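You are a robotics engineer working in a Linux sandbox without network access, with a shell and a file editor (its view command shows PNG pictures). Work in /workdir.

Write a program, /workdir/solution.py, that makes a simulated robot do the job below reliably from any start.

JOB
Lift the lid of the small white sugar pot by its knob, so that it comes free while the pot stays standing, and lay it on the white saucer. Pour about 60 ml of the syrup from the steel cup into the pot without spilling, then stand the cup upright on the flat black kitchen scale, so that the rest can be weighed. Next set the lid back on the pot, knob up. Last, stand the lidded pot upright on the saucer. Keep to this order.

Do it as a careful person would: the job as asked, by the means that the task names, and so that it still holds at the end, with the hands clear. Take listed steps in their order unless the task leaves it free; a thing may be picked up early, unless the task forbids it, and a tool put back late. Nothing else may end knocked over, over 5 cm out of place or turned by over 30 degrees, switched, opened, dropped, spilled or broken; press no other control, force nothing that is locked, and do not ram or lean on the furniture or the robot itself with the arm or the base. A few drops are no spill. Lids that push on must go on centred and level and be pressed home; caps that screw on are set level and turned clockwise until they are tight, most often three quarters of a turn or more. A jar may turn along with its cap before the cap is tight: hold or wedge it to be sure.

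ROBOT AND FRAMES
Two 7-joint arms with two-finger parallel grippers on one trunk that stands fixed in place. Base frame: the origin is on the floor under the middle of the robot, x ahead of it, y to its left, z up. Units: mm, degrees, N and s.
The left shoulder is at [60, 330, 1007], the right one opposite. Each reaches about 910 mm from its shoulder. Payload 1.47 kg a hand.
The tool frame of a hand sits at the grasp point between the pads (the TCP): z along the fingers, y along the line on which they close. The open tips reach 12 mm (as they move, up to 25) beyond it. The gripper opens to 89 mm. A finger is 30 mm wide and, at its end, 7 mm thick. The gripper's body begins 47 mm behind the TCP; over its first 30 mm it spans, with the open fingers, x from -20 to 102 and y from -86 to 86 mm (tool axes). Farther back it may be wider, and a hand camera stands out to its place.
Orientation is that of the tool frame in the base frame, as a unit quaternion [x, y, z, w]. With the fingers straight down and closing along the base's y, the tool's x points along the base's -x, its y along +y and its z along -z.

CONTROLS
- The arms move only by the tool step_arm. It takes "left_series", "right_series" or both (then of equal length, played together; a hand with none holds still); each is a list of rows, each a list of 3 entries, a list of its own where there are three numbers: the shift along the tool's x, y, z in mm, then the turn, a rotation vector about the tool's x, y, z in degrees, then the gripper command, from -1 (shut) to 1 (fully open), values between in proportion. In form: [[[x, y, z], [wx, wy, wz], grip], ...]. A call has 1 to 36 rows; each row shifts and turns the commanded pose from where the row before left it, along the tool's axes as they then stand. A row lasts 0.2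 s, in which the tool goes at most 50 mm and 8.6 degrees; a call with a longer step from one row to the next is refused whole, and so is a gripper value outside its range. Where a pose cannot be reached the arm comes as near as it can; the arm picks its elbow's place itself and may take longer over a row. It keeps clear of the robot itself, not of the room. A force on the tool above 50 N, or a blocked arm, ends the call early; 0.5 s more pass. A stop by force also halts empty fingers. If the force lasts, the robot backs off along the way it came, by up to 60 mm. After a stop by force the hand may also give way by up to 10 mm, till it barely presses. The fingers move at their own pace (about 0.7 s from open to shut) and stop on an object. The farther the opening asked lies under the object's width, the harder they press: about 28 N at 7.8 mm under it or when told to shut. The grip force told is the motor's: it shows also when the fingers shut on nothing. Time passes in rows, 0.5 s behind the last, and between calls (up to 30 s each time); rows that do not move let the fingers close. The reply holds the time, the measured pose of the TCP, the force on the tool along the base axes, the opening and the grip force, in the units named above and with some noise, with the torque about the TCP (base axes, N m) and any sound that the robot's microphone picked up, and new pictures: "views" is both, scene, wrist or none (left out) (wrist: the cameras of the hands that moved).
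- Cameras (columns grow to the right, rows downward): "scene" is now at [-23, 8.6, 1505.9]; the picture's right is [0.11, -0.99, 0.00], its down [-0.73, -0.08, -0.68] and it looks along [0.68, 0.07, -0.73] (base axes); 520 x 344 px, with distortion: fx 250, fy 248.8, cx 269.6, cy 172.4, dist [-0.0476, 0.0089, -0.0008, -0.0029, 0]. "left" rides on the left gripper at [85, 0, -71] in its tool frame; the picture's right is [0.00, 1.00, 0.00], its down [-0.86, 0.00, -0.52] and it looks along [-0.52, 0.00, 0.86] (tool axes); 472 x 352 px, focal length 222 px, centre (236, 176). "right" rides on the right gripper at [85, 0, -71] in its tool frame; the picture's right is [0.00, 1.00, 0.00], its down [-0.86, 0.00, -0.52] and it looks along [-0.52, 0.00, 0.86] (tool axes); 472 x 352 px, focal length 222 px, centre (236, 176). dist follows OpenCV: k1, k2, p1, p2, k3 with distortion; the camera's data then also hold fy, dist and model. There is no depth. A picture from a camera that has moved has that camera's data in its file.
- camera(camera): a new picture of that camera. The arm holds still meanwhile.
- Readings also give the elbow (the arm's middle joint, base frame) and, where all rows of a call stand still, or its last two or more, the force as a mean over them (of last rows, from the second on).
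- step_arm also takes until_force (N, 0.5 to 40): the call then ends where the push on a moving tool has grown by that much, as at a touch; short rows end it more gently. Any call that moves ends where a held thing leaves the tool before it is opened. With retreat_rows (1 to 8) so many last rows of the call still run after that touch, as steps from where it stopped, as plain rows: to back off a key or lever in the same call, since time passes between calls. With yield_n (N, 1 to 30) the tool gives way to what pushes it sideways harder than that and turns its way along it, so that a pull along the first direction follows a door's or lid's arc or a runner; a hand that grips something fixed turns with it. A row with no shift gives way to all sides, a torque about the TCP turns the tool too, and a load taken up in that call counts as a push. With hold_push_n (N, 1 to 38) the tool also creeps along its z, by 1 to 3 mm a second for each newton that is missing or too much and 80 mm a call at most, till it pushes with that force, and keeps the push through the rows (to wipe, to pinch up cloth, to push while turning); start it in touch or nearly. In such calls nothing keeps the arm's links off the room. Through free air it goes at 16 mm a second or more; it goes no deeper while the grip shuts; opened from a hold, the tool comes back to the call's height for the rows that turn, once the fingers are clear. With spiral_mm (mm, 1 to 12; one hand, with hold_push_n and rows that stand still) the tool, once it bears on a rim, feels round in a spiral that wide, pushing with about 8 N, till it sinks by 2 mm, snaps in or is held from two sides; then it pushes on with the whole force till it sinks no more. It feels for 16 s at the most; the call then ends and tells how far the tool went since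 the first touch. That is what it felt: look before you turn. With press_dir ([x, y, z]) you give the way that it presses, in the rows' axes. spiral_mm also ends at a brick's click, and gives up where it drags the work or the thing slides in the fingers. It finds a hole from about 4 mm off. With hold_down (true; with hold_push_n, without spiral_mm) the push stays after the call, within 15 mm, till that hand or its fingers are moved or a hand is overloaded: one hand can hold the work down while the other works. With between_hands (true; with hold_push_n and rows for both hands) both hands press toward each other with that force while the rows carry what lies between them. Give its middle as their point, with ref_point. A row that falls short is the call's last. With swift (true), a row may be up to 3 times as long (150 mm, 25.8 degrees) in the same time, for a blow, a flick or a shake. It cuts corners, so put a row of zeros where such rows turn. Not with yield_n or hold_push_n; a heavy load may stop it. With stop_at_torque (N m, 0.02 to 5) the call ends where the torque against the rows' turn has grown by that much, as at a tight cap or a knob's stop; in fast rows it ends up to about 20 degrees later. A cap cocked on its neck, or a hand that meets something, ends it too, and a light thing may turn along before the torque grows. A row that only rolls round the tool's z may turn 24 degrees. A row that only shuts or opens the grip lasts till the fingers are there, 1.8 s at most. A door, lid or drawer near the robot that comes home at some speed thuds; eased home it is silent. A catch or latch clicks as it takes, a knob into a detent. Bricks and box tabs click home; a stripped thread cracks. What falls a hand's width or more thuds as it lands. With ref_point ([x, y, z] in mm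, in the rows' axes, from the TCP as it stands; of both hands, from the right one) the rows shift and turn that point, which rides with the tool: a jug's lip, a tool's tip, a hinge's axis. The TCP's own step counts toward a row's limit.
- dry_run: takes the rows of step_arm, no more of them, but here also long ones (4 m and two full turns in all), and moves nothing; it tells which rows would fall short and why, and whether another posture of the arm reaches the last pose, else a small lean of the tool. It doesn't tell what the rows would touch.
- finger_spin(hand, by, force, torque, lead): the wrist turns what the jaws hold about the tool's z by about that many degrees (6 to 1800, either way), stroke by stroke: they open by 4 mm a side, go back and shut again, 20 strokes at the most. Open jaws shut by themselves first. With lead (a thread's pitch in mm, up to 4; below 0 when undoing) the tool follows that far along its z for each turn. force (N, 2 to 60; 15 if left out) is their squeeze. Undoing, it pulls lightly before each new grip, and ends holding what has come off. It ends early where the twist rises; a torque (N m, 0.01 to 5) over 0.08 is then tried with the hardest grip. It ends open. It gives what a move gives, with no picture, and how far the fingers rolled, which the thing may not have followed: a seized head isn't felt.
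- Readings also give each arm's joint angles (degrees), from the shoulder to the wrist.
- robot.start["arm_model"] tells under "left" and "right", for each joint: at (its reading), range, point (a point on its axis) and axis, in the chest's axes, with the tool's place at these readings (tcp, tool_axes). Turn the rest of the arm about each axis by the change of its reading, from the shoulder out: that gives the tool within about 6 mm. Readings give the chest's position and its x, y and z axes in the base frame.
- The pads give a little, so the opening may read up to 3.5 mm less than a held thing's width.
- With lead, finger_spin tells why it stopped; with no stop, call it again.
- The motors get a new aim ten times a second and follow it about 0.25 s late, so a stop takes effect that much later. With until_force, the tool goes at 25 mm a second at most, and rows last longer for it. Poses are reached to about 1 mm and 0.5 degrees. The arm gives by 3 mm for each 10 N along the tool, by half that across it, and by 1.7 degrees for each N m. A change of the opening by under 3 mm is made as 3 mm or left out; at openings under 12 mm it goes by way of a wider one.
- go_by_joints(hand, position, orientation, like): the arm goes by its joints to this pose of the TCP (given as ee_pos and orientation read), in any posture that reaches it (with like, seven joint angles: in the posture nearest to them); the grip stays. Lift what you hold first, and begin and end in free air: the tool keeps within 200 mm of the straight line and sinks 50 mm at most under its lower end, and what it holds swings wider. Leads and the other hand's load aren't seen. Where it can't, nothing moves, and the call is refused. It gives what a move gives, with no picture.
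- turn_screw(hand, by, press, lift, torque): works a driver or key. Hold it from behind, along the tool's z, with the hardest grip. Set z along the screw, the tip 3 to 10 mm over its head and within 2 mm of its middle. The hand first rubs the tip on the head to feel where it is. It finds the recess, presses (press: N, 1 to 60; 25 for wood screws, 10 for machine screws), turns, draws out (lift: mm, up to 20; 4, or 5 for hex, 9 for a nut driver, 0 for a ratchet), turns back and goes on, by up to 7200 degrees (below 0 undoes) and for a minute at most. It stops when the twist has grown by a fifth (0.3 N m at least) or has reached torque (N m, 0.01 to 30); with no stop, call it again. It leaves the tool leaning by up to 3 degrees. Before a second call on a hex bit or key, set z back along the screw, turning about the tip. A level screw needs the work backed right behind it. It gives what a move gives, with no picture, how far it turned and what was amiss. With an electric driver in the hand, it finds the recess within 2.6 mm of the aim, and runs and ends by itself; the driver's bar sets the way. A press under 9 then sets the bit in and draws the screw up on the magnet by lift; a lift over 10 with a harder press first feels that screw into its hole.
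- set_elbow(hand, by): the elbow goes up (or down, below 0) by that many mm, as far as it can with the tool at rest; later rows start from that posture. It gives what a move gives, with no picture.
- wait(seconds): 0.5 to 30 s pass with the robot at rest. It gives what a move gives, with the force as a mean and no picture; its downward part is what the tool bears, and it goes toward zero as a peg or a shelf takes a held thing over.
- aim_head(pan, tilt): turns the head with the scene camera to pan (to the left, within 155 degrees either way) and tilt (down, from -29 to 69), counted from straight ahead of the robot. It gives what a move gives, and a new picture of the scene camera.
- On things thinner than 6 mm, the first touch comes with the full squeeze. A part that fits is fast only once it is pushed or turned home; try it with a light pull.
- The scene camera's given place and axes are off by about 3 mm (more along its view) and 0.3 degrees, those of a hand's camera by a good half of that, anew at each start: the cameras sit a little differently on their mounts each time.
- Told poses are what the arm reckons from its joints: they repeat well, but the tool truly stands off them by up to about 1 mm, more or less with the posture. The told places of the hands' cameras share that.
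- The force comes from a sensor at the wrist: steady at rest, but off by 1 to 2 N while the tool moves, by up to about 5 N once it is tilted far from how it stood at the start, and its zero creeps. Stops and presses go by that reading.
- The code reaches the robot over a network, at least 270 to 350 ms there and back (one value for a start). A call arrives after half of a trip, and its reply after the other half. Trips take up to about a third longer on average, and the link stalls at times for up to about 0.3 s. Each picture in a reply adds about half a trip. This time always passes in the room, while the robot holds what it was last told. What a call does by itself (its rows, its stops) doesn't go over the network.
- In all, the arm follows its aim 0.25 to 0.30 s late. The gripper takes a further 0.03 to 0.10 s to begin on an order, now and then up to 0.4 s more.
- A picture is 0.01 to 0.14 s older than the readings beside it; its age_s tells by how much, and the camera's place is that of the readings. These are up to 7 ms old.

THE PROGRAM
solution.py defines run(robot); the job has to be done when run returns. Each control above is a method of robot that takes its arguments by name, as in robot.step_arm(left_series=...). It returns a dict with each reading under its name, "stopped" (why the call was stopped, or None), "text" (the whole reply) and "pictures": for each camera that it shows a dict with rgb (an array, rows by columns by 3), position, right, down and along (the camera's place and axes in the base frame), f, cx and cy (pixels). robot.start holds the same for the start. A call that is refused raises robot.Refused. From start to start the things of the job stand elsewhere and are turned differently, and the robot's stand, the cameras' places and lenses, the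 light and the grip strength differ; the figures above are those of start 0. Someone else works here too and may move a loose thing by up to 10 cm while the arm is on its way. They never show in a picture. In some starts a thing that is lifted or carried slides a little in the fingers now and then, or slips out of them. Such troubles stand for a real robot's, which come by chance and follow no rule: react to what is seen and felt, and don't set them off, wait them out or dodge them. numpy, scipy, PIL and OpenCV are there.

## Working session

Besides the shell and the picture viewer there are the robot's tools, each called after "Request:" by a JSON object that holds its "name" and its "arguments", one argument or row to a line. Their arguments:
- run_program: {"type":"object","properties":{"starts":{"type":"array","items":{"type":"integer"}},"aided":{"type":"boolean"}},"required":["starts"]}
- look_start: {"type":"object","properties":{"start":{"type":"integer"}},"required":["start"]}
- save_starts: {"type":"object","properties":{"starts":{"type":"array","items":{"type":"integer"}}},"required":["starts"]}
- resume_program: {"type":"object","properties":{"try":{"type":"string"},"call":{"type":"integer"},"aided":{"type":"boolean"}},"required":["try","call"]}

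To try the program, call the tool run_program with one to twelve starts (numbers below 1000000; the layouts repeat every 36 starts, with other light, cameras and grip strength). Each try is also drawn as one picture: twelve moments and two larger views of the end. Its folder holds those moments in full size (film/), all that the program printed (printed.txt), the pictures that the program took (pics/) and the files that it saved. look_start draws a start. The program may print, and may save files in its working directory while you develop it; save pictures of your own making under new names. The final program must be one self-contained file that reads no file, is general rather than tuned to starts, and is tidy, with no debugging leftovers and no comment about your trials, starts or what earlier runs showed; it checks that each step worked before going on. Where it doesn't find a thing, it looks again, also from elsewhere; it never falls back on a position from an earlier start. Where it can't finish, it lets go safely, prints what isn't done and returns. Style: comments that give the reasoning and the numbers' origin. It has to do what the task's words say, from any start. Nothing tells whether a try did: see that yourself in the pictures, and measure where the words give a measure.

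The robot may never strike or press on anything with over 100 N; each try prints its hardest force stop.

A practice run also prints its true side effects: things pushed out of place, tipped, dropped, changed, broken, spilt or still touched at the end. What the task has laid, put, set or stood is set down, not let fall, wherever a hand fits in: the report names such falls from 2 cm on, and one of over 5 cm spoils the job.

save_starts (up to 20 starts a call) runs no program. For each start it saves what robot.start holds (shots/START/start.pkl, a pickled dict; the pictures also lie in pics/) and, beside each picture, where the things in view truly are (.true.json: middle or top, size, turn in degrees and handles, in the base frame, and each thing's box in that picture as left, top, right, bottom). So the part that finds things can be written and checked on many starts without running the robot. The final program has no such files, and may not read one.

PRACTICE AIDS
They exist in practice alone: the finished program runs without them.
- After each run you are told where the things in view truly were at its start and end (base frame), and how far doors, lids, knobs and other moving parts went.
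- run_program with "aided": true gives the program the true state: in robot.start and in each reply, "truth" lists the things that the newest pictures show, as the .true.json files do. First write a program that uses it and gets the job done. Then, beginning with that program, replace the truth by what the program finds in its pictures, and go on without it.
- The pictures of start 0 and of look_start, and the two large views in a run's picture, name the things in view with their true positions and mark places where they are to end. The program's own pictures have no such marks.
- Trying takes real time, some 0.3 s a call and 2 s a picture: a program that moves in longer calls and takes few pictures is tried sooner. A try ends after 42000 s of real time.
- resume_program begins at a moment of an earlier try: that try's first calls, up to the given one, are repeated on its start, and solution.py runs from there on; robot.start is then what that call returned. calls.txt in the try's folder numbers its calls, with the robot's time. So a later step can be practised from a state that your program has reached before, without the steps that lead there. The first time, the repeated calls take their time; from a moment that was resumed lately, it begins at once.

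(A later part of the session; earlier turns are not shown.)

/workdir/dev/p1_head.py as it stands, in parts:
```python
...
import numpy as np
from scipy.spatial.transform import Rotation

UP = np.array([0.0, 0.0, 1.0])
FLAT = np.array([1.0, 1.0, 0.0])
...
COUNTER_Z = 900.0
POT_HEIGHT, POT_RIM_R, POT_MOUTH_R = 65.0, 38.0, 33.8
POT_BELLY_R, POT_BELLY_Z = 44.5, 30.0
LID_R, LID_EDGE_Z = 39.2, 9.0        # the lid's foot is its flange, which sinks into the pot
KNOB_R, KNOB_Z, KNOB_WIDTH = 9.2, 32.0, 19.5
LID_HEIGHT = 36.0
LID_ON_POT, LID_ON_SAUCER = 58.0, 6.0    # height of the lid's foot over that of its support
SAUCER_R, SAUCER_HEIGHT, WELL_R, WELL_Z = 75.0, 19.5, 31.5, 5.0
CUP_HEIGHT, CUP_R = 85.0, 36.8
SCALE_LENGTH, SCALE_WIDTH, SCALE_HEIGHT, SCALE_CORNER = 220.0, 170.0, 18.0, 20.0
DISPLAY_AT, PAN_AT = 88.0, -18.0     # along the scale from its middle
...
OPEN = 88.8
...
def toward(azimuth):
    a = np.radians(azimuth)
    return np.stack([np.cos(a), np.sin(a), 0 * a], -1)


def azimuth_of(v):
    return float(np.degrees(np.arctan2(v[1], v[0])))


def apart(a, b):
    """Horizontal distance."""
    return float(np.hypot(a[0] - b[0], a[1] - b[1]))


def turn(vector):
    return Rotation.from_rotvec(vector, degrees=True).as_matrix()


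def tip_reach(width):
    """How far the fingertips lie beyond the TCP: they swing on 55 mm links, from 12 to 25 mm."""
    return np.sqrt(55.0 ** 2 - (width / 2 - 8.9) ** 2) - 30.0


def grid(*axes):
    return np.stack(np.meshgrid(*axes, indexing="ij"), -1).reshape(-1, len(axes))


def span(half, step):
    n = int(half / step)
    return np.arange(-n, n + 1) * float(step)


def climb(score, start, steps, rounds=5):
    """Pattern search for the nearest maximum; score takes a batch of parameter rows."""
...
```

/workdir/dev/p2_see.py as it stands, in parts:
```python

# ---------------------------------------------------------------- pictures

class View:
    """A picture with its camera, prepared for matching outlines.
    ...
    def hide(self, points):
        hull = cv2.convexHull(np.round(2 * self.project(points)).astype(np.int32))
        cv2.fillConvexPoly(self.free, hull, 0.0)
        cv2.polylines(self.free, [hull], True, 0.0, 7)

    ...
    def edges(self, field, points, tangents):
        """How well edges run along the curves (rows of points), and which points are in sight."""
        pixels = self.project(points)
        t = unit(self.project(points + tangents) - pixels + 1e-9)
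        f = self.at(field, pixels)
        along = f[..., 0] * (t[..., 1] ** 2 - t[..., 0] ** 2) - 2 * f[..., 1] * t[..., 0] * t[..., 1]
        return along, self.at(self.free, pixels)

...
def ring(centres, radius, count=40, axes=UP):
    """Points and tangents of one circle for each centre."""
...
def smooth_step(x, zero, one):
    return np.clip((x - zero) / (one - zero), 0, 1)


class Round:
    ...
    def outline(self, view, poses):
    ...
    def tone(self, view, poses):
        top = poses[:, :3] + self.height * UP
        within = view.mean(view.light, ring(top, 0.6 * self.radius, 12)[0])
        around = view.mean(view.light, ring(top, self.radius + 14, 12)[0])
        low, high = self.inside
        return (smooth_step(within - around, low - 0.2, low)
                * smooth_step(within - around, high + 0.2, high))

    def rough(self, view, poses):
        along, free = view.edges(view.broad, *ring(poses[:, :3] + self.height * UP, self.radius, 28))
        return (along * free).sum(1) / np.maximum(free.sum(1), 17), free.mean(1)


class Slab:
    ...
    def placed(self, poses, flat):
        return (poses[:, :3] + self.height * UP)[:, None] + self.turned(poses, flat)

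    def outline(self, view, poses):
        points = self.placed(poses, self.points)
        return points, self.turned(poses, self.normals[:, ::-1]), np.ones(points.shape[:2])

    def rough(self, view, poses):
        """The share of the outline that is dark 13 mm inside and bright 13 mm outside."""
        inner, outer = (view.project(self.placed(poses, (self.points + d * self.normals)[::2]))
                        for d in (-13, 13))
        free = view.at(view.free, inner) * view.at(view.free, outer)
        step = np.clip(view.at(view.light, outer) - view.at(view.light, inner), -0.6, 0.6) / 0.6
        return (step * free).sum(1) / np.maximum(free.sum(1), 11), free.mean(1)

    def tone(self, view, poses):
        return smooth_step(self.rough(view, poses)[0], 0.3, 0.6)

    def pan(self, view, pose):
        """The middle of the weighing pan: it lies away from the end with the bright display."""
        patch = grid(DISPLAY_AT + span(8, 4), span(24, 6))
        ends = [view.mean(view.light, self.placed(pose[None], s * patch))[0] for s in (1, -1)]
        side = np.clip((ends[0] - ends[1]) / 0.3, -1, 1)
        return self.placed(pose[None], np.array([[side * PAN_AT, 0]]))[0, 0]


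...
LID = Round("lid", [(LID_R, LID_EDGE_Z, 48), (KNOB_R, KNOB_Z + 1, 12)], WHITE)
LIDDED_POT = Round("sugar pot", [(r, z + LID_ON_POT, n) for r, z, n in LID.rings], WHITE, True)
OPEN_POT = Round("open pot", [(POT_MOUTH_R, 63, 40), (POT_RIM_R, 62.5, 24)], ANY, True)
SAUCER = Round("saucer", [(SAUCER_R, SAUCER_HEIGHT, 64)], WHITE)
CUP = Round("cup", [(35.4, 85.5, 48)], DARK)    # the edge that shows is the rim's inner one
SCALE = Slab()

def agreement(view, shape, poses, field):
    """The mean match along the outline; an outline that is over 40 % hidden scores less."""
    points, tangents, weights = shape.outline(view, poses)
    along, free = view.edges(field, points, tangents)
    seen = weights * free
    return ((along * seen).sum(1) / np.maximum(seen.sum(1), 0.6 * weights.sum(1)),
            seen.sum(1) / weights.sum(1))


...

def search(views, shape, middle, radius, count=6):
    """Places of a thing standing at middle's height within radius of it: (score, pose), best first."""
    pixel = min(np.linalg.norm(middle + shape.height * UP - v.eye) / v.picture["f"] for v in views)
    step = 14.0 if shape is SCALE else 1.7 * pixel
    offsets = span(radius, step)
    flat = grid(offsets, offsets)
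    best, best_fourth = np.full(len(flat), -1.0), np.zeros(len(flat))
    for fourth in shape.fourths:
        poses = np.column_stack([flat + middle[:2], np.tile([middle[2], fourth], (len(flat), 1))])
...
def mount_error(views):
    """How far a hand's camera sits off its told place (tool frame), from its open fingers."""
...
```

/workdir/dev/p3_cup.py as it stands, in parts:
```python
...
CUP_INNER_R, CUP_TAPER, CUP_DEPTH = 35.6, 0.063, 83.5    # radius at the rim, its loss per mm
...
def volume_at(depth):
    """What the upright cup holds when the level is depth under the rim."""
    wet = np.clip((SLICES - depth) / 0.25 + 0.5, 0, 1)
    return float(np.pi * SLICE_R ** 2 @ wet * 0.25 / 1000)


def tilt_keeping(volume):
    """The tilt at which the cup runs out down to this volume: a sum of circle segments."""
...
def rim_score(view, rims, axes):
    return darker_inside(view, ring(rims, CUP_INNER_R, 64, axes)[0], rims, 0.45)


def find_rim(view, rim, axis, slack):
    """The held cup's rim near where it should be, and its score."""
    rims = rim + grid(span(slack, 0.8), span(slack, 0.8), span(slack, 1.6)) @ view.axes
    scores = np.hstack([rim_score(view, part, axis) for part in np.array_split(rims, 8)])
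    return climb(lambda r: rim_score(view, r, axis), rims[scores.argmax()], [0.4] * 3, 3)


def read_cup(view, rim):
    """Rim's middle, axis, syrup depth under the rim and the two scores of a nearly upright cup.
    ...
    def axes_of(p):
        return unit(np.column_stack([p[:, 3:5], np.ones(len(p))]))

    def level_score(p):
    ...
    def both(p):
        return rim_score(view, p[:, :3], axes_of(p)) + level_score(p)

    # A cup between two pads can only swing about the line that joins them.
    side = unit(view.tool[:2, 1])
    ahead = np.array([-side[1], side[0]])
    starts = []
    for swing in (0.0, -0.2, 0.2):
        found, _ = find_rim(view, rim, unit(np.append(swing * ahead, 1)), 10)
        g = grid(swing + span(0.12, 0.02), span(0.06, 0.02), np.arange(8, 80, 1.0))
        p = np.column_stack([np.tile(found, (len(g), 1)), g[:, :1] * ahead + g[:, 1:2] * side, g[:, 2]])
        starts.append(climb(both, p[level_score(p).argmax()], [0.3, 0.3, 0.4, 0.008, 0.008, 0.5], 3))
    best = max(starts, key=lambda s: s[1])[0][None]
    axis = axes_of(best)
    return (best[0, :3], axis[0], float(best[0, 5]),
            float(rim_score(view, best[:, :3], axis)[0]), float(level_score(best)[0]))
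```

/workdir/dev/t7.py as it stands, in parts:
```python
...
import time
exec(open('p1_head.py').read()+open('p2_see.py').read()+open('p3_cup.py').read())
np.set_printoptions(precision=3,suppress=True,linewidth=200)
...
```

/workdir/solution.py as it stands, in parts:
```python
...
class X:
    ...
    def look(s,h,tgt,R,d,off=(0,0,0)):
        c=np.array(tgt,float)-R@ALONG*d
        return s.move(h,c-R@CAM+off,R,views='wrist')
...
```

```bash
cd /workdir/dev
python3 - <<'E'
s=open('p3_cup.py').read()
s=s.replace("        return rim_score(view, p[:, :3], axes_of(p)) + level_score(p)","        return rim_score(view, p[:, :3], axes_of(p)) + level_score(p) * (p[:, 5] > 11)")
s=s.replace("np.arange(8, 80, 1.0)","np.arange(14, 80, 1.0)")
open('p3_cup.py','w').write(s)
s=open('p2_see.py').read()
old=s[s.index('def agreement('):s.index('def search(')]
new='''def agreement(view, shape, poses, field, need):
    """The mean match along the outline, less where under the share need of it is in sight."""
    points, tangents, weights = shape.outline(view, poses)
    along, free = view.edges(field, points, tangents)
    seen = weights * free
    return ((along * seen).sum(1) / np.maximum(seen.sum(1), need * weights.sum(1)),
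            seen.sum(1) / weights.sum(1))


def settle(view, shape, pose, slack, need=0.6):
    """The best pose within about slack mm of pose, its score, and the share that is in sight."""
    pixel = np.linalg.norm(pose[:3] + shape.height * UP - view.eye) / view.picture["f"]
    near = span(slack, max(pixel, slack / 7))
    poses = pose + grid(near, near, [0], shape.fourth_near)
    pose = poses[agreement(view, shape, poses, view.broad, need)[0].argmax()]
    pose, _ = climb(lambda p: agreement(view, shape, p, view.sharp, need)[0], pose,
                    [pixel / 2, pixel / 2, 0, 0.5], 4)
    score, seen = agreement(view, shape, pose[None], view.plain, need)
    return pose, float(score[0] * shape.tone(view, pose[None])[0]), float(seen[0])


'''
s=s.replace(old,new)
s=s.replace('''    def rough(self, view, poses):
        """The share of the outline that is dark 13 mm inside and bright 13 mm outside."""''','''    def rough(self, view, poses, need=11):
        """The share of the outline that is dark 13 mm inside and bright 13 mm outside."""''').replace("np.maximum(free.sum(1), 11)","np.maximum(free.sum(1), need)").replace("smooth_step(self.rough(view, poses)[0], 0.3, 0.6)","smooth_step(self.rough(view, poses, 2)[0], 0.3, 0.6)")
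s=s.replace('''        side = np.clip((ends[0] - ends[1]) / 0.3, -1, 1)
        return self.placed(pose[None], np.array([[side * PAN_AT, 0]]))[0, 0]
''','''        side = np.clip((ends[0] - ends[1]) / 0.3, -1, 1)
        return self.placed(pose[None], np.array([[side * PAN_AT, 0]]))[0, 0]
''')
open('p2_see.py','w').write(s)
E
cat > p4_arm.py <<'E'

# ---------------------------------------------------------------- the arms

class Trouble(Exception):
    """A step went wrong; it can be tried again after a fresh look."""


def aimed(heading, pitch):
    """Tool axes with the fingers leaning from straight down toward heading, the camera ahead.

    So the camera looks down on the work, and the last joint is in the middle of its range.
    """
    ahead, c, s = toward(heading), np.cos(np.radians(pitch)), np.sin(np.radians(pitch))
    x, z = c * ahead + s * UP, s * ahead - c * UP
    return np.column_stack([x, np.cross(z, x), z])


def backed(pose, distance):
    """The pose drawn back along the fingers."""
    return pose[0] - distance * pose[1][:, 2], pose[1]


def hand_points(width):
    """Points on the underside of the hand and wrist, in the tool frame."""
    tip, inner = tip_reach(width), width / 2
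    half = np.concatenate([
        grid((-15, 0, 15), (inner, inner + 7), tip - np.arange(0, 30, 9)),    # finger
        grid((-16, 16), (inner, inner + 22), tip - np.arange(27, 60, 10)),    # knuckle
        grid((-20, 20), np.linspace(0, 86, 7), (-47, -62, -77)),              # links
        grid((-40,), (0, 25, 50), np.arange(-90, -200, -20))])                # body
    return np.concatenate([half, half * [1, -1, 1]])


class Hand:
    # From the arm's model: the wrist point is 247 mm behind the TCP and 76 mm off the tool's
    # axis, and can get 649 mm from the shoulder.
    WRIST_BACK, WRIST_OFF, ARM = 246.7, 76.0, 649.0

    def __init__(self, robot, side):
        self.robot, self.side = robot, side
        self.outward = 1 if side == "left" else -1
        self.shoulder = np.add(robot.start["chest position"],
                               robot.start["arm_model"][side]["point"][0])
        self.command = 1.0
        self.mount_error, self.mount_views = np.zeros(3), []
        self.grasp = None    # how it holds what it holds
        self.parked = False
        self.read(robot.start)

    def read(self, reply):
        self.reply = reply
        self.pose = (np.array(reply[self.side + "_ee_pos"], float),
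                     Rotation.from_quat(reply[self.side + "_orientation"]).as_matrix())
        self.width = reply[self.side + "_width"]

    def heading_to(self, place):
        return azimuth_of(place[:3] - self.shoulder)

    def spare_reach(self, pose):
        z = pose[1][:, 2]
        back = pose[0] - self.WRIST_BACK * z - self.shoulder
        return self.ARM - np.hypot(back @ z, np.linalg.norm(np.cross(back, z)) - self.WRIST_OFF)

    def rows_through(self, poses):
        """One row from each pose to the next, beginning where the hand is."""
        return [[(a[1].T @ (b[0] - a[0])).tolist(),
                 Rotation.from_matrix(a[1].T @ b[1]).as_rotvec(degrees=True).tolist(), self.command]
                for a, b in zip([self.pose, *poses], poses)]

    def paced(self, poses, speed, spin):
        """The way through poses cut into rows of at most speed mm and spin degrees, with soft ends."""
        places = np.array([p for p, _ in [self.pose, *poses]])
        turns = Rotation.from_matrix([r for _, r in [self.pose, *poses]])
        lengths = np.maximum(np.linalg.norm(np.diff(places, axis=0), axis=1) / speed,
                             np.degrees((turns[:-1].inv() * turns[1:]).magnitude()) / spin)
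        marks = np.append(0, np.cumsum(lengths + 1e-6))
        shares = np.ones(int(np.ceil(marks[-1])))
        if len(shares) > 2 and speed > 5:
            shares = np.concatenate([[0.4], shares, [0.4]])
        times = np.minimum(np.cumsum(shares) / shares.sum(), 1) * marks[-1]
        return list(zip(np.column_stack([np.interp(times, marks, c) for c in places.T]),
                        Slerp(marks, turns)(times).as_matrix()))

    def step(self, rows, **options):
        self.parked = False
        self.read(self.robot.step_arm(**{self.side + "_series": rows}, views="none", **options))
        return self.reply["stopped"]

    def move(self, poses, speed=40.0, spin=7.0, touch=None):
        """Goes through poses. With touch (N) it ends at a touch and tells whether there was one."""
        way = self.paced(poses, speed, spin)
        for i in range(0, len(way), 36):
            stopped = self.step(self.rows_through(way[i:i + 36]),
                                **({"until_force": touch} if touch else {}))
            if self.grasp and self.width < self.grasp.least_width:
                raise Trouble(f"the {self.grasp.name} slipped out of the fingers")
            if stopped and touch and "as much as was asked" in stopped:
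                return True
            if stopped:
                raise Trouble(stopped)
        if np.linalg.norm(self.pose[0] - poses[-1][0]) > 6:
            raise Trouble(f"the {self.side} arm fell short")
        return False

    def can_follow(self, poses):
        try:
            reply = self.robot.dry_run(**{self.side + "_series": self.rows_through(poses)})
        except self.robot.Refused:
            return False
        return f"{self.side} hand would fall short" not in reply

    def grip(self, command):
        self.command = command
        self.step([[[0, 0, 0], [0, 0, 0], command]] * 2)

    def view(self):
        """A new picture, with the fingers and what they hold masked out."""
        picture = self.robot.camera(camera=self.side)["pictures"][self.side]
        view = View(picture, self.width, self.mount_error)
        if len(self.mount_views) < 4 and self.width > OPEN - 0.5:    # four average out the grain
            self.mount_views.append(view)
            self.mount_error = mount_error(self.mount_views)
            view = View(picture, self.width, self.mount_error)
        return view

    def raised(self, heading):
        """High over the near counter, where the camera overlooks it and the arm hides little."""
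        return (self.shoulder * FLAT + 400 * toward(heading) + (COUNTER_Z + 350) * UP,
                aimed(heading, 45))

    def unfold(self, heading):
        """Goes to the raised pose by the joints, into the plain posture with the elbow up."""
        place, axes = self.raised(heading)
        self.read(self.robot.go_by_joints(
            hand=self.side, position=place.tolist(), like=[0, -40, 0, 125, 0, 50, 0],
            orientation=Rotation.from_matrix(axes).as_quat().tolist()))

    def travel(self, pose):
        """Goes to pose with an empty hand, the fingertips above everything on the way."""
        safe = COUNTER_Z + 150

        def risen(p):
            return backed(p, max(0, safe - p[0][2]) / -p[1][2, 2])

        self.move([risen(self.pose), risen(pose), pose])

    def park(self):
        if not self.parked:
            self.travel(self.raised(25 * self.outward))
            self.parked = True


class Grasp:
    """How the hand stands to a held thing, whose frame has its origin at the foot, z along its
    axis and x toward the heading. body lists the thing's outline as (radius, height)."""

    def __init__(self, name, axes, offset, width, least_width, body):
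        self.name, self.axes, self.offset = name, axes, offset
        self.width, self.least_width = width, least_width
        self.body = np.concatenate([ring(z * UP[None], r, 20)[0][0] for r, z in body])

    def pose(self, foot, heading, tilt=np.eye(3)):
        frame = tilt @ turn(heading * UP)
        return foot[:3] + frame @ self.offset, frame @ self.axes

    def thing_at(self, pose):
        """The thing's foot and frame when the hand is at pose."""
        frame = pose[1] @ self.axes.T
        return pose[0] - frame @ self.offset, frame

    def learn(self, pose, foot, axis=None):
        """Takes over where the thing is seen to be in the hand; tells how far off it was."""
        expected, frame = self.thing_at(pose)
        if axis is not None:
            frame = turn(np.degrees(np.cross(frame[:, 2], axis))) @ frame
        self.axes, self.offset = frame.T @ pose[1], frame.T @ (pose[0] - foot)
        return float(np.linalg.norm(foot - expected))

    def body_at(self, pose):
        foot, frame = self.thing_at(pose)
        return self.body @ frame.T + foot

    def points_at(self, pose):
        return np.concatenate([self.body_at(pose), hand_points(self.width) @ pose[1].T + pose[0]])


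def knob_grasp(pitch):
    """The knob sits as deep between the pads as lets their lower corner miss the lid's dome,
    which is 12 mm under the knob's middle."""
    axes, p = aimed(0, pitch), np.radians(pitch)
    depth = min((12.0 - 10 * np.sin(p)) / np.cos(p), 9.0)
    offset = KNOB_Z * UP + axes @ [5, 0, depth - tip_reach(KNOB_WIDTH)]
    return Grasp("lid", axes, offset, KNOB_WIDTH, 8.0, [(33, 0), (LID_R, 7), (LID_R, LID_EDGE_Z)])


def cup_grasp(pitch):
    """As low on the cup as leaves 4 mm between its rim and the palm, 47 mm behind the TCP."""
    axes, p = aimed(0, pitch), np.radians(pitch)
    under_rim = min((43 - CUP_R * np.sin(p)) / np.cos(p), 26.0)
    body = [(CUP_R - CUP_TAPER * d, CUP_HEIGHT - d) for d in np.linspace(0, CUP_HEIGHT, 12)]
    return Grasp("cup", axes, (CUP_HEIGHT - under_rim) * UP, 73.0, 62.0, body)


def pot_grasp(pitch):
    """The belly is as wide as the open hand, and at the rim the pads would only hold the wider
    lid. So the fingertips close on the shoulder, 10 mm over the belly, where it is 85 mm wide."""
    axes = aimed(0, pitch)
    offset = (40 + 0.15 * (pitch - 25)) * UP - 14 * axes[:, 2]
    body = [(30, 0), (40, 14), (POT_BELLY_R, POT_BELLY_Z), (LID_R, 67)]
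    return Grasp("sugar pot", axes, offset, 85.0, 70.0, body)

E
sed -i 's/^from scipy.spatial.transform import Rotation$/from scipy.spatial.transform import Rotation, Slerp/' p1_head.py
cat > p5_job.py <<'E'

# ---------------------------------------------------------------- the job

WANTED = 60.0    # ml
SURE = 0.55      # from close by, the true outline scores over 0.7 and other edges under 0.5
MOVED = 130.0    # how far around its last place a thing is looked for: it may be moved by 10 cm


class Job:
    def __init__(self, robot):
        self.robot = robot
        self.hands = [Hand(robot, "left"), Hand(robot, "right")]
        self.shapes = {"pot": LIDDED_POT, "saucer": SAUCER, "cup": CUP, "scale": SCALE, "lid": LID}
        self.poses = {}    # of the things that stand on their own; the lid on the pot has none
        self.pan_offset = np.zeros(3)
        self.full = self.left_over = None    # syrup in the cup, at first and at the last look

    # -- knowing where things are

    def overview(self, names, rounds=((8, -5, 10), (35, 45, 40), (-15, -30, -20))):
        """Finds things on the whole counter with all three cameras, turning them on if need be."""
        missing = list(names)
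        for pan, *headings in rounds:
            for hand, heading in zip(self.hands, headings):
                hand.travel(hand.raised(heading))
            views = [View(self.robot.aim_head(pan=pan, tilt=42)["pictures"]["scene"])]
            views += [hand.view() for hand in self.hands]
            for name in list(missing):
                middle = np.array([520.0, 130.0, COUNTER_Z])    # with 620 mm, all that is in reach
                for score, pose in search(views, self.shapes[name], middle, 620, 8):
                    taken = any(apart(pose, p) < 60 for n, p in self.poses.items()
                                if n not in missing and n != "lid")
                    if score > 0.44 and not taken:    # from afar all scores are lower
                        self.poses[name] = pose
                        missing.remove(name)
                        break
            if not missing:
                return
        raise Trouble("not found: " + ", ".join(missing))

    def masked_view(self, hand):
        view = hand.view()
        if hand.grasp:
            view.hide(hand.grasp.body_at(hand.pose))
        return view

    def spot(self, view, name, need=0.6):
        """Looks for a thing at its last place, then around it. Tells how far it is off, or None."""
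        shape, last = self.shapes[name], self.poses[name]
        start = last if shape is SCALE else last * [1, 1, 1, 0]
        pose, score, _ = settle(view, shape, start, 7, need)
        if score < 0.7:
            score, pose = max([(score, pose)] + search([view], shape, last[:3], MOVED, 4),
                              key=lambda f: f[0])
        if score < SURE:
            return None
        self.poses[name] = pose
        return apart(pose, last)

    def find(self, hand, name, pose_for):
        """Looks at a thing from ever farther back until it shows; pose_for gives the hand's pose."""
        for back in (120, 220):
            for _ in range(3):
                hand.travel(backed(pose_for(self.poses[name]), back))
                view = hand.view()
                off = self.spot(view, name)
                if off is None:
                    break
                if off < 25:    # else look again from straight above
                    return view
        raise Trouble(f"the {name} isn't where it was")

    def look_at(self, hand, name):
        def pose_for(pose):
            pitch = next((p for p in range(25, 60, 5) if hand.spare_reach(over(pose, p)) > 10), 60)
            return over(pose, pitch)

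        def over(pose, pitch):
            height = self.shapes[name].height + (90 if name == "scale" else 20)    # it's large
            return pose[:3] + height * UP, aimed(hand.heading_to(pose), pitch)

        view = self.find(hand, name, pose_for)
        if name == "scale":
            self.pan_offset = SCALE.pan(view, self.poses[name]) - self.poses[name][:3]

    def pan(self):
        return self.poses["scale"][:3] + self.pan_offset * FLAT + SCALE_HEIGHT * UP

    def lift_needed(self, points, margin, but=()):
        """How far the points must rise to clear the counter and the things by margin."""
        lid = [(LID_R, 13), (22, 21), (10, LID_HEIGHT)]
        steps = {"pot": [(POT_BELLY_R, 45), (42, 52), (39, POT_HEIGHT)], "lid": lid,
                 "saucer": [(SAUCER_R, SAUCER_HEIGHT + 1)], "cup": [(CUP_R, CUP_HEIGHT)],
                 "scale": [(135, SCALE_HEIGHT + 3)]}    # each thing as discs of (radius, top)
        if self.shapes["pot"] is LIDDED_POT:
            steps["pot"] += [(r, z + LID_ON_POT) for r, z in lid]
        floor = np.full(len(points), COUNTER_Z)
        for name, pose in self.poses.items():
            if name not in but:
                distance = np.hypot(*(points[:, :2] - pose[:2]).T)
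                for radius, top in steps[name]:
                    floor = np.maximum(floor, (pose[2] + top) * (distance < radius + margin))
        return float((floor + margin - points[:, 2]).max())

    # -- taking, carrying and setting down

    def use(self, hand):
        for other in self.hands:
            if other is not hand:
                other.park()
        return hand

    def free_heading(self, hand, grasp, name, foot):
        """(cost, heading) of the best way to reach in for a thing; the cost is inf if none is."""
        options = []
        for off in (0, 15, -15, 30, -30, 45, -45, 60, -60):
            heading = hand.heading_to(foot) + off
            pose = grasp.pose(foot, heading)
            points = hand_points(OPEN) @ pose[1].T
            way = np.concatenate([points + backed(pose, d)[0] for d in (0, 20, 40)])
            room = sum(self.lift_needed(way, m, name) <= 0 for m in (3, 6, 10))
            cost = reach_cost(hand, [pose, (pose[0] + 35 * UP, pose[1])]) + abs(off) / 10
            options.append((cost + (np.inf, 20, 6, 0)[room], heading))
        return min(options)

    def take(self, hand, name, grasp_for, rise=0.0, last_look=45):
        """Closes the hand on a thing, looking at it again on the way in and before the fingers shut.

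        grasp_for gives the grasp and heading for a place; rise is the held part's height on it.
        """
        for _ in range(4):
            grasp, heading = grasp_for(self.poses[name][:3] + rise * UP)
            planned = self.poses[name]

            def pose_for(pose):
                return grasp.pose(pose[:3] + rise * UP, heading)

            self.find(hand, name, pose_for)
            if apart(planned, self.poses[name]) > 25:
                continue
            for back, speed, slack in ((last_look, 20, 8), (0, 4, 4)):
                touched = hand.move([backed(pose_for(self.poses[name]), back)], speed,
                                    touch=None if back else 6)
                off = self.spot(hand.view(), name, 0.45)
                if touched or off is None or off > slack:
                    hand.move([backed(hand.pose, 110 - back)], 20)
                    break
            else:
                if off > 1:
                    hand.move([pose_for(self.poses[name])], 2)
                hand.grip(-1.0)
                if abs(hand.width - grasp.width) > 5:
                    self.let_go(hand)
                    continue
                foot = self.poses[name][:3] + rise * UP
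                side = hand.pose[1][:, 1]    # the fingers have centred it between them
                grasp.learn(hand.pose, foot - side * (side @ (foot - grasp.thing_at(hand.pose)[0])))
                hand.grasp = grasp
                return
        raise Trouble(f"couldn't take the {grasp.name}")

    def carry(self, hand, goal, heading, speed=18.0):
        """Takes the held thing to over goal, upright and only as high as the things under it ask,
        so that it doesn't fall far if it slips."""
        grasp = hand.grasp
        foot, frame = grasp.thing_at(hand.pose)
        start = azimuth_of(frame[:, 0])
        shares = np.linspace(0, 1, int(apart(foot, goal) / 8) + 2)
        feet = (foot + shares[:, None] * (goal[:3] - foot)) * FLAT
        headings = start + shares * ((heading - start + 180) % 360 - 180)
        heights = np.array([self.lift_needed(grasp.points_at(grasp.pose(f, h)), 11)
                            for f, h in zip(feet, headings)])
        heights[-1] = max(heights[-1], goal[2])
        # Rise and sink at 45 degrees, and begin one step before an obstacle.
        gaps = np.linalg.norm(feet[:, None] - feet, axis=-1)
        heights = (heights - np.maximum(gaps - 9, 0)).max(1)
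        hand.move([grasp.pose(f + z * UP, h) for f, z, h in zip(feet, heights, headings)], speed, 4)

    def bring(self, hand, name, goal_for, short, speed=18.0):
        """Carries the held thing toward another until that shows, and is where it was expected.

        It looks from short mm before goal_for(), as the load hides what is under it; if that
        fails, from higher and farther back. Gives the heading to go on with.
        """
        for back, up in ((short, 0), (short + 50, 70), (short + 60, 150)):
            for _ in range(3):
                goal = goal_for()
                heading = hand.heading_to(goal)
                self.carry(hand, goal - back * toward(heading) + up * UP, heading, speed)
                off = self.spot(self.masked_view(hand), name, 0.25 if name == "scale" else 0.4)
                if off is None:
                    break
                if off < 15:
                    return heading
        raise Trouble(f"the {name} isn't where it was")

    def lower(self, hand, goal, heading):
        """Lowers the held thing until it touches; tells how high over goal that is (None: no touch)."""
        foot, _ = hand.grasp.thing_at(hand.pose)
        if foot[2] > goal[2] + 14:
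            hand.move([hand.grasp.pose(goal + 12 * UP, heading)], 8)
        if not hand.move([hand.grasp.pose(goal - 5 * UP, heading)], 1.5, touch=3.5):
            return None
        return hand.grasp.thing_at(hand.pose)[0][2] - goal[2]

    def let_go(self, hand):
        hand.grasp = None
        hand.grip(1.0)
        hand.move([backed(hand.pose, 25)], 8)
        hand.move([backed(hand.pose, 95)], 25)

    def put(self, hand, name, goal, heading, tolerance):
        """Stands the held thing at goal, and lets go only if it rests at the right height."""
        self.carry(hand, goal, heading, 10)
        over = self.lower(hand, goal, heading)
        if over is None or abs(over) > tolerance:
            raise Trouble(f"the {hand.grasp.name} doesn't come to rest where it should")
        self.poses[name] = np.append(hand.grasp.thing_at(hand.pose)[0][:2], [goal[2], 0])
        self.let_go(hand)

    def transfer_plan(self, make_grasp, name, foot, goal, hands=None):
        """The hand, grasp and heading that suit both ends of a transfer best."""
        options = []
        for hand, pitch in itertools.product(hands or self.hands, range(25, 60, 5)):
            grasp = make_grasp(pitch)
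            cost, heading = self.free_heading(hand, grasp, name, foot)
            end = grasp.pose(goal + 25 * UP, hand.heading_to(goal))
            options.append((cost + reach_cost(hand, [end]) + pitch / 2, hand, grasp, heading))
        cost, *plan = min(options, key=lambda o: o[0])
        if not np.isfinite(cost):
            raise Trouble(f"the {grasp.name} is out of reach")
        return plan

    # -- the lid

    def held_lid_shift(self, hand):
        """Measures the lid in the hand; tells how far it is from where it was thought to be."""
        foot, _ = hand.grasp.thing_at(hand.pose)
        pose, score, _ = settle(hand.view(), LID_EDGE, np.append(foot, 0), 6, 0.3)
        return hand.grasp.learn(hand.pose, pose[:3]) if score > 0.4 else 0.0

    def lid_to_saucer(self):
        def seat():
            return self.poses["saucer"][:3] + LID_ON_SAUCER * UP

        name, rise = ("lid", 0.0) if "lid" in self.poses else ("pot", LID_ON_POT)
        own = (name,)
        hand = self.use(self.transfer_plan(knob_grasp, own, self.poses[name][:3] + rise * UP, seat())[0])
        self.look_at(hand, "saucer")
        self.take(hand, name, lambda foot: self.transfer_plan(knob_grasp, own, foot, seat(), [hand])[1:],
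                  rise)
        self.poses.pop("lid", None)
        self.shapes["pot"] = OPEN_POT
        heading = self.bring(hand, "saucer", seat, 0)
        self.held_lid_shift(hand)
        self.put(hand, "lid", seat(), heading, 6)
        view = hand.view()
        if self.spot(view, "lid") is None or self.spot(view, "saucer") is None:
            raise Trouble("the lid isn't to be seen on the saucer")
        if apart(self.poses["lid"], self.poses["saucer"]) > 20:
            raise Trouble("the lid isn't in the middle of the saucer")
        self.look_at(hand, "pot")

    def lid_to_pot(self):
        def seat():
            return self.poses["pot"][:3] + LID_ON_POT * UP

        own = ("lid", "saucer")
        hand = self.use(self.transfer_plan(knob_grasp, own, self.poses["lid"][:3], seat())[0])
        self.look_at(hand, "pot")
        self.take(hand, "lid", lambda foot: self.transfer_plan(knob_grasp, own, foot, seat(), [hand])[1:])
        del self.poses["lid"]
        for _ in range(3):
            heading = self.bring(hand, "pot", lambda: seat() + 18 * UP, 75)
            self.held_lid_shift(hand)
            self.carry(hand, seat(), heading, 10)
            over = self.lower(hand, seat(), heading)
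            if over is not None and over < 2.5:    # on the rim it would stand 7 mm higher
                break
        else:
            raise Trouble("the lid doesn't sink into the pot")
        self.shapes["pot"] = LIDDED_POT
        self.let_go(hand)
        if self.spot(hand.view(), "pot") is None:
            raise Trouble("the lid isn't to be seen on the pot")

    # -- the pot

    def pot_to_saucer(self):
        def seat():
            return self.poses["saucer"][:3] + WELL_Z * UP

        own = ("pot",)
        hand = self.use(self.transfer_plan(pot_grasp, own, self.poses["pot"][:3], seat())[0])
        self.look_at(hand, "saucer")
        self.take(hand, "pot", lambda foot: self.transfer_plan(pot_grasp, own, foot, seat(), [hand])[1:],
                  last_look=30)
        del self.poses["pot"]
        heading = self.bring(hand, "saucer", seat, 55, 14)
        self.put(hand, "pot", seat(), heading, 8)
        view = hand.view()
        if self.spot(view, "pot") is None or self.spot(view, "saucer") is None:
            raise Trouble("the pot isn't to be seen on the saucer")
        if apart(self.poses["pot"], self.poses["saucer"]) > 12:
            raise Trouble("the pot isn't in the middle of the saucer")

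    # -- the cup

    def pour_pose(self, grasp, way, tilt, onset):
        """The hand's pose at a tilt; way is (heading, azimuth toward which the cup tilts).

        The cup starts upright beside the pot and leans in, so that well before the onset of the
        flow its lip is 6 mm short of the pot's middle: the stream clings back by about that.
        It is always as low as clears the pot by 8 mm.
        """
        heading, azimuth = way
        d = toward(azimuth)
        lean = turn(tilt * np.cross(UP, d))
        back = np.interp(tilt, [0, onset - 14], [POT_BELLY_R + 14, 6])
        foot = self.poses["pot"][:3] - back * d - lean @ (CUP_R * d + CUP_HEIGHT * UP)
        lift = self.lift_needed(grasp.points_at(grasp.pose(foot, heading, lean)), 8, ("cup",))
        return grasp.pose(foot + lift * UP, heading, lean)

    def pour_ways(self, hand, grasp, cup):
        """Ways to pour as (cost, way), best first.

        The cup tilts some 50 degrees off the hand's heading. Straight ahead would cost much
        reach; straight to the side, the syrup would run over the lower finger.
        """
        pot, ways = self.poses["pot"], []
        for side, slant, off in itertools.product((1, -1), (50, 58, 35), span(40, 20)):
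            azimuth = hand.heading_to(pot) + side * 90 + off
            way = azimuth - side * slant, azimuth
            poses = [self.pour_pose(grasp, way, t, 50) for t in (0, 20, 36, 52, 70)]
            start = grasp.thing_at(poses[0])[0]
            lip = grasp.body_at(poses[3])[:20, 2].min()
            # Lifting the cup across the pot, to it or on to the scale, is best avoided.
            crossings = sum(passes(start, end, pot, 90) for end in (cup, self.pan()))
            cost = (reach_cost(hand, poses) + abs(slant - 50) / 3 + abs(off) / 8 + 8 * crossings
                    + (lip - COUNTER_Z - 85) / 3)
            ways.append((cost, way))
        return sorted(w for w in ways if np.isfinite(w[0]))

    def cup_plan(self, cup, hands):
        """The hand, grasp and heading for the cup, tried out dry as far as the scale."""
        options = []
        for hand, pitch in itertools.product(hands, (45, 38, 52, 58, 64)):
            grasp = cup_grasp(pitch)
            cost, heading = self.free_heading(hand, grasp, ("cup",), cup)
            end = grasp.pose(self.pan() + 15 * UP, hand.heading_to(self.pan()))
            cost += reach_cost(hand, [end]) + abs(pitch - 45) / 2
            if np.isfinite(cost):
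                options += [(cost + c, hand, grasp, heading, way, end)
                            for c, way in self.pour_ways(hand, grasp, cup)[:2]]
        for _, hand, grasp, heading, way, end in sorted(options, key=lambda o: o[0])[:8]:
            at_cup = grasp.pose(cup, heading)
            tilts = [self.pour_pose(grasp, way, t, 50) for t in (0, 20, 36, 52, 70, 36, 0)]
            if hand.can_follow([backed(at_cup, 120), at_cup, *tilts, end]):
                return hand, grasp, heading
        raise Trouble("no arm reaches the cup, the pot and the scale")

    def read_held_cup(self, hand):
        """Measures the nearly upright cup in the hand, and the syrup in it."""
        for _ in range(3):
            self.robot.wait(seconds=1.0)    # the surface comes to rest
            foot, frame = hand.grasp.thing_at(hand.pose)
            rim, axis, depth, *scores = read_cup(hand.view(), foot + CUP_HEIGHT * frame[:, 2])
            if min(scores) < 0.4:
                continue
            hand.grasp.learn(hand.pose, rim - CUP_HEIGHT * axis, axis)
            if axis[2] > np.cos(np.radians(4)):
                self.left_over = volume_at(depth)
                return
            self.carry(hand, foot, azimuth_of(frame[:, 0]))    # rights it
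        raise Trouble("the syrup's level can't be read")

    def still_in_place(self, hand):
        """Whether the tilted cup sits in the fingers as before, and the pot under it."""
        view = self.masked_view(hand)
        foot, frame = hand.grasp.thing_at(hand.pose)
        rim = foot + CUP_HEIGHT * frame[:, 2]
        seen, score = find_rim(view, rim, frame[:, 2], 3)
        pose, pot_score, _ = settle(view, OPEN_POT, self.poses["pot"] * [1, 1, 1, 0], 7, 0.4)
        return (score > 0.4 and np.linalg.norm(seen - rim) < 2 and pot_score > 0.4
                and apart(pose, self.poses["pot"]) < 7)

    def tip(self, hand, way, last_tilt):
        """Tilts the cup to last_tilt and back, checking on the way. Tells whether it got there."""
        grasp, onset = hand.grasp, tilt_keeping(self.left_over)

        def lean(start, end, speed, spin):
            tilts = np.linspace(start, end, int(abs(end - start) / 2) + 2)[1:]
            hand.move([self.pour_pose(grasp, way, t, onset) for t in tilts], speed, spin)

        tilt, fine = onset - 7, True
        lean(0, tilt, 12, 3)
        # About 3 degrees (15 ml) between two looks, slowly, so that the stream stays thin.
        for goal in np.linspace(onset, last_tilt, int((last_tilt - onset) / 3) + 2)[1:]:
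            fine = self.still_in_place(hand)
            if not fine:
                break
            lean(tilt, goal, 4, 0.7)
            tilt = goal
        if fine:
            self.robot.wait(seconds=4.0)    # the stream runs out
        lean(tilt, onset - 10, 10, 4)
        self.robot.wait(seconds=1.5)        # the last drop falls while the lip is over the pot
        lean(onset - 10, 0, 12, 3)
        return fine

    def pour(self, hand):
        """Pours to a little under the amount, reads the level, and tops up by what is missing."""
        bias, way = 0.0, None
        for _ in range(8):
            if way is None:
                ways = self.pour_ways(hand, hand.grasp, hand.grasp.thing_at(hand.pose)[0])
                way = next((w for _, w in ways[:6] if hand.can_follow(
                    [self.pour_pose(hand.grasp, w, t, 50) for t in (0, 20, 36, 52, 70)])), None)
                if way is None:
                    raise Trouble("the pot is out of reach for pouring")
            start = hand.grasp.thing_at(self.pour_pose(hand.grasp, way, 0, 50))[0]
            self.carry(hand, start, way[0], 14)
            off = self.spot(self.masked_view(hand), "pot", 0.4)
            if off is None:
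                self.bring(hand, "pot", lambda: self.poses["pot"][:3] + 30 * UP, 110, 14)
            if off is None or off > 6:
                way = None
                continue
            self.read_held_cup(hand)
            first = self.full is None
            if first:
                self.full = self.left_over
            rest = max(self.full - WANTED, 0)
            last_tilt = tilt_keeping(rest + (3 if first else 0)) + bias
            got_there = self.tip(hand, way, last_tilt)
            self.read_held_cup(hand)
            if self.left_over < rest + 3.5:
                return
            if got_there:    # what is left tells how far the tilt is off the model
                bias = float(np.clip(last_tilt - tilt_keeping(self.left_over), -3, 4))
        raise Trouble("the pouring doesn't get done")

    def cup_steps(self):
        hand = self.use(self.cup_plan(self.poses["cup"][:3], self.hands)[0])
        self.look_at(hand, "scale")
        self.take(hand, "cup", lambda foot: self.cup_plan(foot, [hand])[1:], last_look=60)
        del self.poses["cup"]
        self.pour(hand)
        heading = self.bring(hand, "scale", self.pan, 0, 14)
        self.read_held_cup(hand)
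        self.put(hand, "cup", self.pan(), heading, 6)
        self.look_at(hand, "scale")

    def work(self):
        for hand, heading in zip(self.hands, (-5, 10)):
            hand.unfold(heading)
        self.overview(["cup", "saucer", "scale", "pot"])
        self.lid_to_saucer()
        self.cup_steps()
        self.lid_to_pot()
        self.pot_to_saucer()
        for hand in self.hands:
            hand.park()


def reach_cost(hand, poses):
    """Nothing for poses well within reach, growing as the arm gets stretched."""
    spare = min(hand.spare_reach(pose) for pose in poses)
    return max(0.0, 35 - spare) if spare > 3 else np.inf


def passes(a, b, point, distance):
    """Whether the straight way from a to b comes within distance of point."""
    return min(apart(p, point) for p in np.linspace(a[:2], b[:2], 30)) < distance


def run(robot):
    Job(robot).work()
E
sed -i 's/^SAUCER = Round/LID_EDGE = Round("lid", LID.rings[:1], (-9, 9))    # in the hand, which shades it and hides the knob\nSAUCER = Round/' p2_see.py
cat > dev_tail.py <<'E'


# ---- dev logging only
import time as _time, functools as _ft
np.set_printoptions(precision=1, suppress=True, linewidth=200)
_T = {'t': 0, 'truth': {}, 'n': 0, 'pic': 0}
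_NAMES = {'pot': 'sugar bowl', 'lid': 'sugar bowl lid', 'cup': 'steel grounds cup', 'saucer': 'saucer', 'scale': 'kitchen scale', 'sugar pot': 'sugar bowl'}
def _tr(name):
    t = _T['truth'].get(_NAMES.get(name))
    return '' if not t else f" T{[int(v) for v in t['centre'][:2]]+[int(t['foot_top_z'][0])]}t{t['tilt']}"
def _log(*a): print(f"{_T['t']:.0f}s c{_T['n']} p{_T['pic']}", *a)
class _Spy:
    def __init__(s, r): s._r = r; s.start = r.start; s.Refused = r.Refused
    def __getattr__(s, k):
        f = getattr(s._r, k)
        def g(**kw):
            o = f(**kw); _T['n'] += 1; _T['t'] = o.get('t', _T['t']); _T['pic'] += len(o.get('pictures') or {})
            for t in o.get('truth') or []: _T['truth'][t['name']] = t
            if o.get('stopped') and 'as much as' not in o['stopped']: _log('STOP', o['text'][:0], o['stopped'])
            if k == 'dry_run' and 'short' in o['text']: _log('dry', o['text'][:200])
            for key in o:
                if 'sound' in key or 'heard' in key: _log('SOUND', key, o[key])
            for h in ('left', 'right'):
                if h + '_elbow' in o and o[h + '_elbow'][2] < 1090: _log('LOW ELBOW', h, o[h + '_elbow'])
            return o
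        return g
def _wrap(cls, name, fmt):
    f = getattr(cls, name) if cls else globals()[name]
    def g(*a, **k):
        r = f(*a, **k)
        m = fmt(r, *a, **k)
        if m: _log(name, m)
        return r
    setattr(cls, name, g) if cls else globals().__setitem__(name, g)
_S = {}
_wrap(None, 'settle', lambda r, v, sh, p, slack, need=.6: _S.__setitem__('l', _S.get('l', []) + [r]))
def _sp(r, s, v, name, need=.6):
    l = _S.pop('l', []); i = max(range(len(l)), key=lambda i: l[i][1]) if l else 0
    m = [x for x in l if np.array_equal(x[0], s.poses[name])] or l[-1:]
    return f"{name} off {r if r is None else round(r,1)} {s.poses[name]} sc {m[0][1]:.2f} seen {m[0][2]:.2f}" + _tr(name)
_wrap(Job, 'spot', _sp)
_wrap(Job, 'overview', lambda r, s, *a, **k: (_S.clear(), str(s.poses))[1])
_wrap(Job, 'lower', lambda r, s, h, g, hd: f"{h.grasp.name} over {r if r is None else round(r,1)} dxy {(h.grasp.thing_at(h.pose)[0]-g)[:2]} F {h.reply[h.side+'_wrist_force']} w {h.width}")
_wrap(Job, 'take', lambda r, s, h, *a, **k: f"{h.side} {h.grasp.name} w {h.width} gf {h.reply[h.side+'_gripper_force']} pitch {np.degrees(np.arccos(-h.pose[1][2,2])):.0f} spare {h.spare_reach(h.pose):.0f} q {h.reply[h.side+'_joint angles']} mount {h.mount_error}")
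_wrap(Job, 'held_lid_shift', lambda r, s, h: f"{r} sc {_S['l'][-1][1]:.2f} swell {_S['l'][-1][0][3]:.1f} foot {h.grasp.thing_at(h.pose)[0]}" + _tr('lid'))
_wrap(None, 'read_cup', lambda r, v, rim: f"shift {r[0]-rim} tilt {np.degrees(r[1][:2])} depth {r[2]:.1f} V {volume_at(r[2]):.1f} sc {r[3]:.2f} {r[4]:.2f}" + _tr('cup'))
_wrap(None, 'find_rim', lambda r, v, rim, ax, slack: _S.__setitem__('rim', f"rim {np.linalg.norm(r[0]-rim):.1f} sc {r[1]:.2f} tilt {np.degrees(np.arccos(ax[2])):.1f}"))
_wrap(Job, 'still_in_place', lambda r, s, h: f"{r} {_S['rim']} pot {apart(_S['l'][-1][0], s.poses['pot']):.1f} sc {_S['l'][-1][1]:.2f} lip z {h.grasp.body_at(h.pose)[:20,2].min():.0f} q6 {h.reply[h.side+'_joint angles'][5]}" + _tr('cup'))
_wrap(Job, 'tip', lambda r, s, h, way, t: f"{r} way {np.array(way)} radial {h.heading_to(s.poses['pot']):.0f} to {t:.1f}")
_ti = Trouble.__init__
Trouble.__init__ = lambda s, *a: (_ti(s, *a), _log('TROUBLE', *a))[0]
_run = run
def run(robot):
    import io, contextlib, traceback
    buf = io.StringIO()
    with contextlib.redirect_stdout(buf):
        try: _run(_Spy(robot))
        except Exception: print(traceback.format_exc())
    open('dev.log', 'w').write(buf.getvalue())
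    for l in buf.getvalue().splitlines():
        if 'TROUBLE' in l or not l[:1].isdigit(): print(l[:150])
E
cat > build.sh <<'E'
#!/bin/bash
cd /workdir/dev
cat p1_head.py p2_see.py p3_cup.py p4_arm.py p5_job.py > ../solution.py
[ "$1" = dev ] && cat dev_tail.py >> ../solution.py
python3 -c "exec(open('../solution.py').read())" && wc -l ../solution.py
E
chmod +x build.sh; ./build.sh dev
```

```text
1179 ../solution.py
```

Request:
{"name": "run_program", "arguments": {
  "starts": [0],
  "aided": true
}}

```text
start 0: the program ran to its end; ended at 235 s after 126 calls; force stops 0; side effects: none; picture: runs/009_start0/film.png
truly, at the start (base frame, mm): sugar bowl lid middle [580.0, 100.0, 976.0], turned 0.0 degrees; saucer middle [536.0, 367.0, 910.0], turned 99.0 degrees; steel grounds cup middle [531.0, -120.0, 943.0], turned -66.0 degrees; sugar bowl middle [580.0, 100.0, 932.0], turned 0.0 degrees; kitchen scale pan top [512.0, -270.0, 918.0], turned 90.0 degrees; kitchen scale middle [530.0, -270.0, 909.0], turned 90.0 degrees; kitchen scale tare button middle [616.0, -215.0, 919.0], slid to -0.0 (shut 0.0, open 2.0)
truly, at the end (base frame, mm): sugar bowl lid middle [579.0, 100.0, 976.0], turned 0.0 degrees; saucer middle [536.0, 367.0, 910.0], turned 99.0 degrees; steel grounds cup middle [511.0, -269.0, 961.0], turned -76.0 degrees; sugar bowl middle [580.0, 100.0, 932.0], turned 0.0 degrees; kitchen scale pan top [512.0, -270.0, 918.0], turned 90.0 degrees; kitchen scale tare button middle [616.0, -215.0, 919.0], slid to -0.0 (shut 0.0, open 2.0); top near back drawers near drawer middle [692.0, -98.0, 778.0], slid to 0.0 (shut 0.0, open 475.0); kitchen scale middle [530.0, -270.0, 909.0], turned 90.0 degrees
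truly, parts that move: kitchen scale tare button slides from 0 (shut) to 2 (open) mm: -0 at the start, -0 to -0 on the way, -0 at the end; top near back drawers near drawer slides from 0 (shut) to 475 (open) mm: 0 at the start, 0 to 0 on the way, 0 at the end; second near back drawers near drawer slides from 0 (shut) to 475 (open) mm: 0 at the start, 0 to 0 on the way, 0 at the end
235s c126 p47 TROUBLE couldn't take the sugar pot
Traceback (most recent call last):
  File "solution.py", line 1175, in run
    try: _run(_Spy(robot))
         ~~~~^^^^^^^^^^^^^
  File "solution.py", line 1118, in run
    Job(robot).work()
    ~~~~~~~~~~~~~~~^^
  File "solution.py", line 1101, in work
    self.pot_to_saucer()
    ~~~~~~~~~~~~~~~~~~^^
  File "solution.py", line 936, in pot_to_saucer
    self.take(hand, "pot", lambda foot: self.transfer_plan(pot_grasp, own, foot, seat(), [hand])[1:],
    ~~~~~~~~~^^^^^^^^^^^^^^^^^^^^^^^^^^^^^^^^^^^^^^^^^^^^^^^^^^^^^^^^^^^^^^^^^^^^^^^^^^^^^^^^^^^^^^^^
  File "solution.py", line 1148, in g
    r = f(*a, **k)
  File "solution.py", line 800, in take
    raise Trouble(f"couldn't take the {grasp.name}")
<run_path>.Trouble: couldn't take the sugar pot
```

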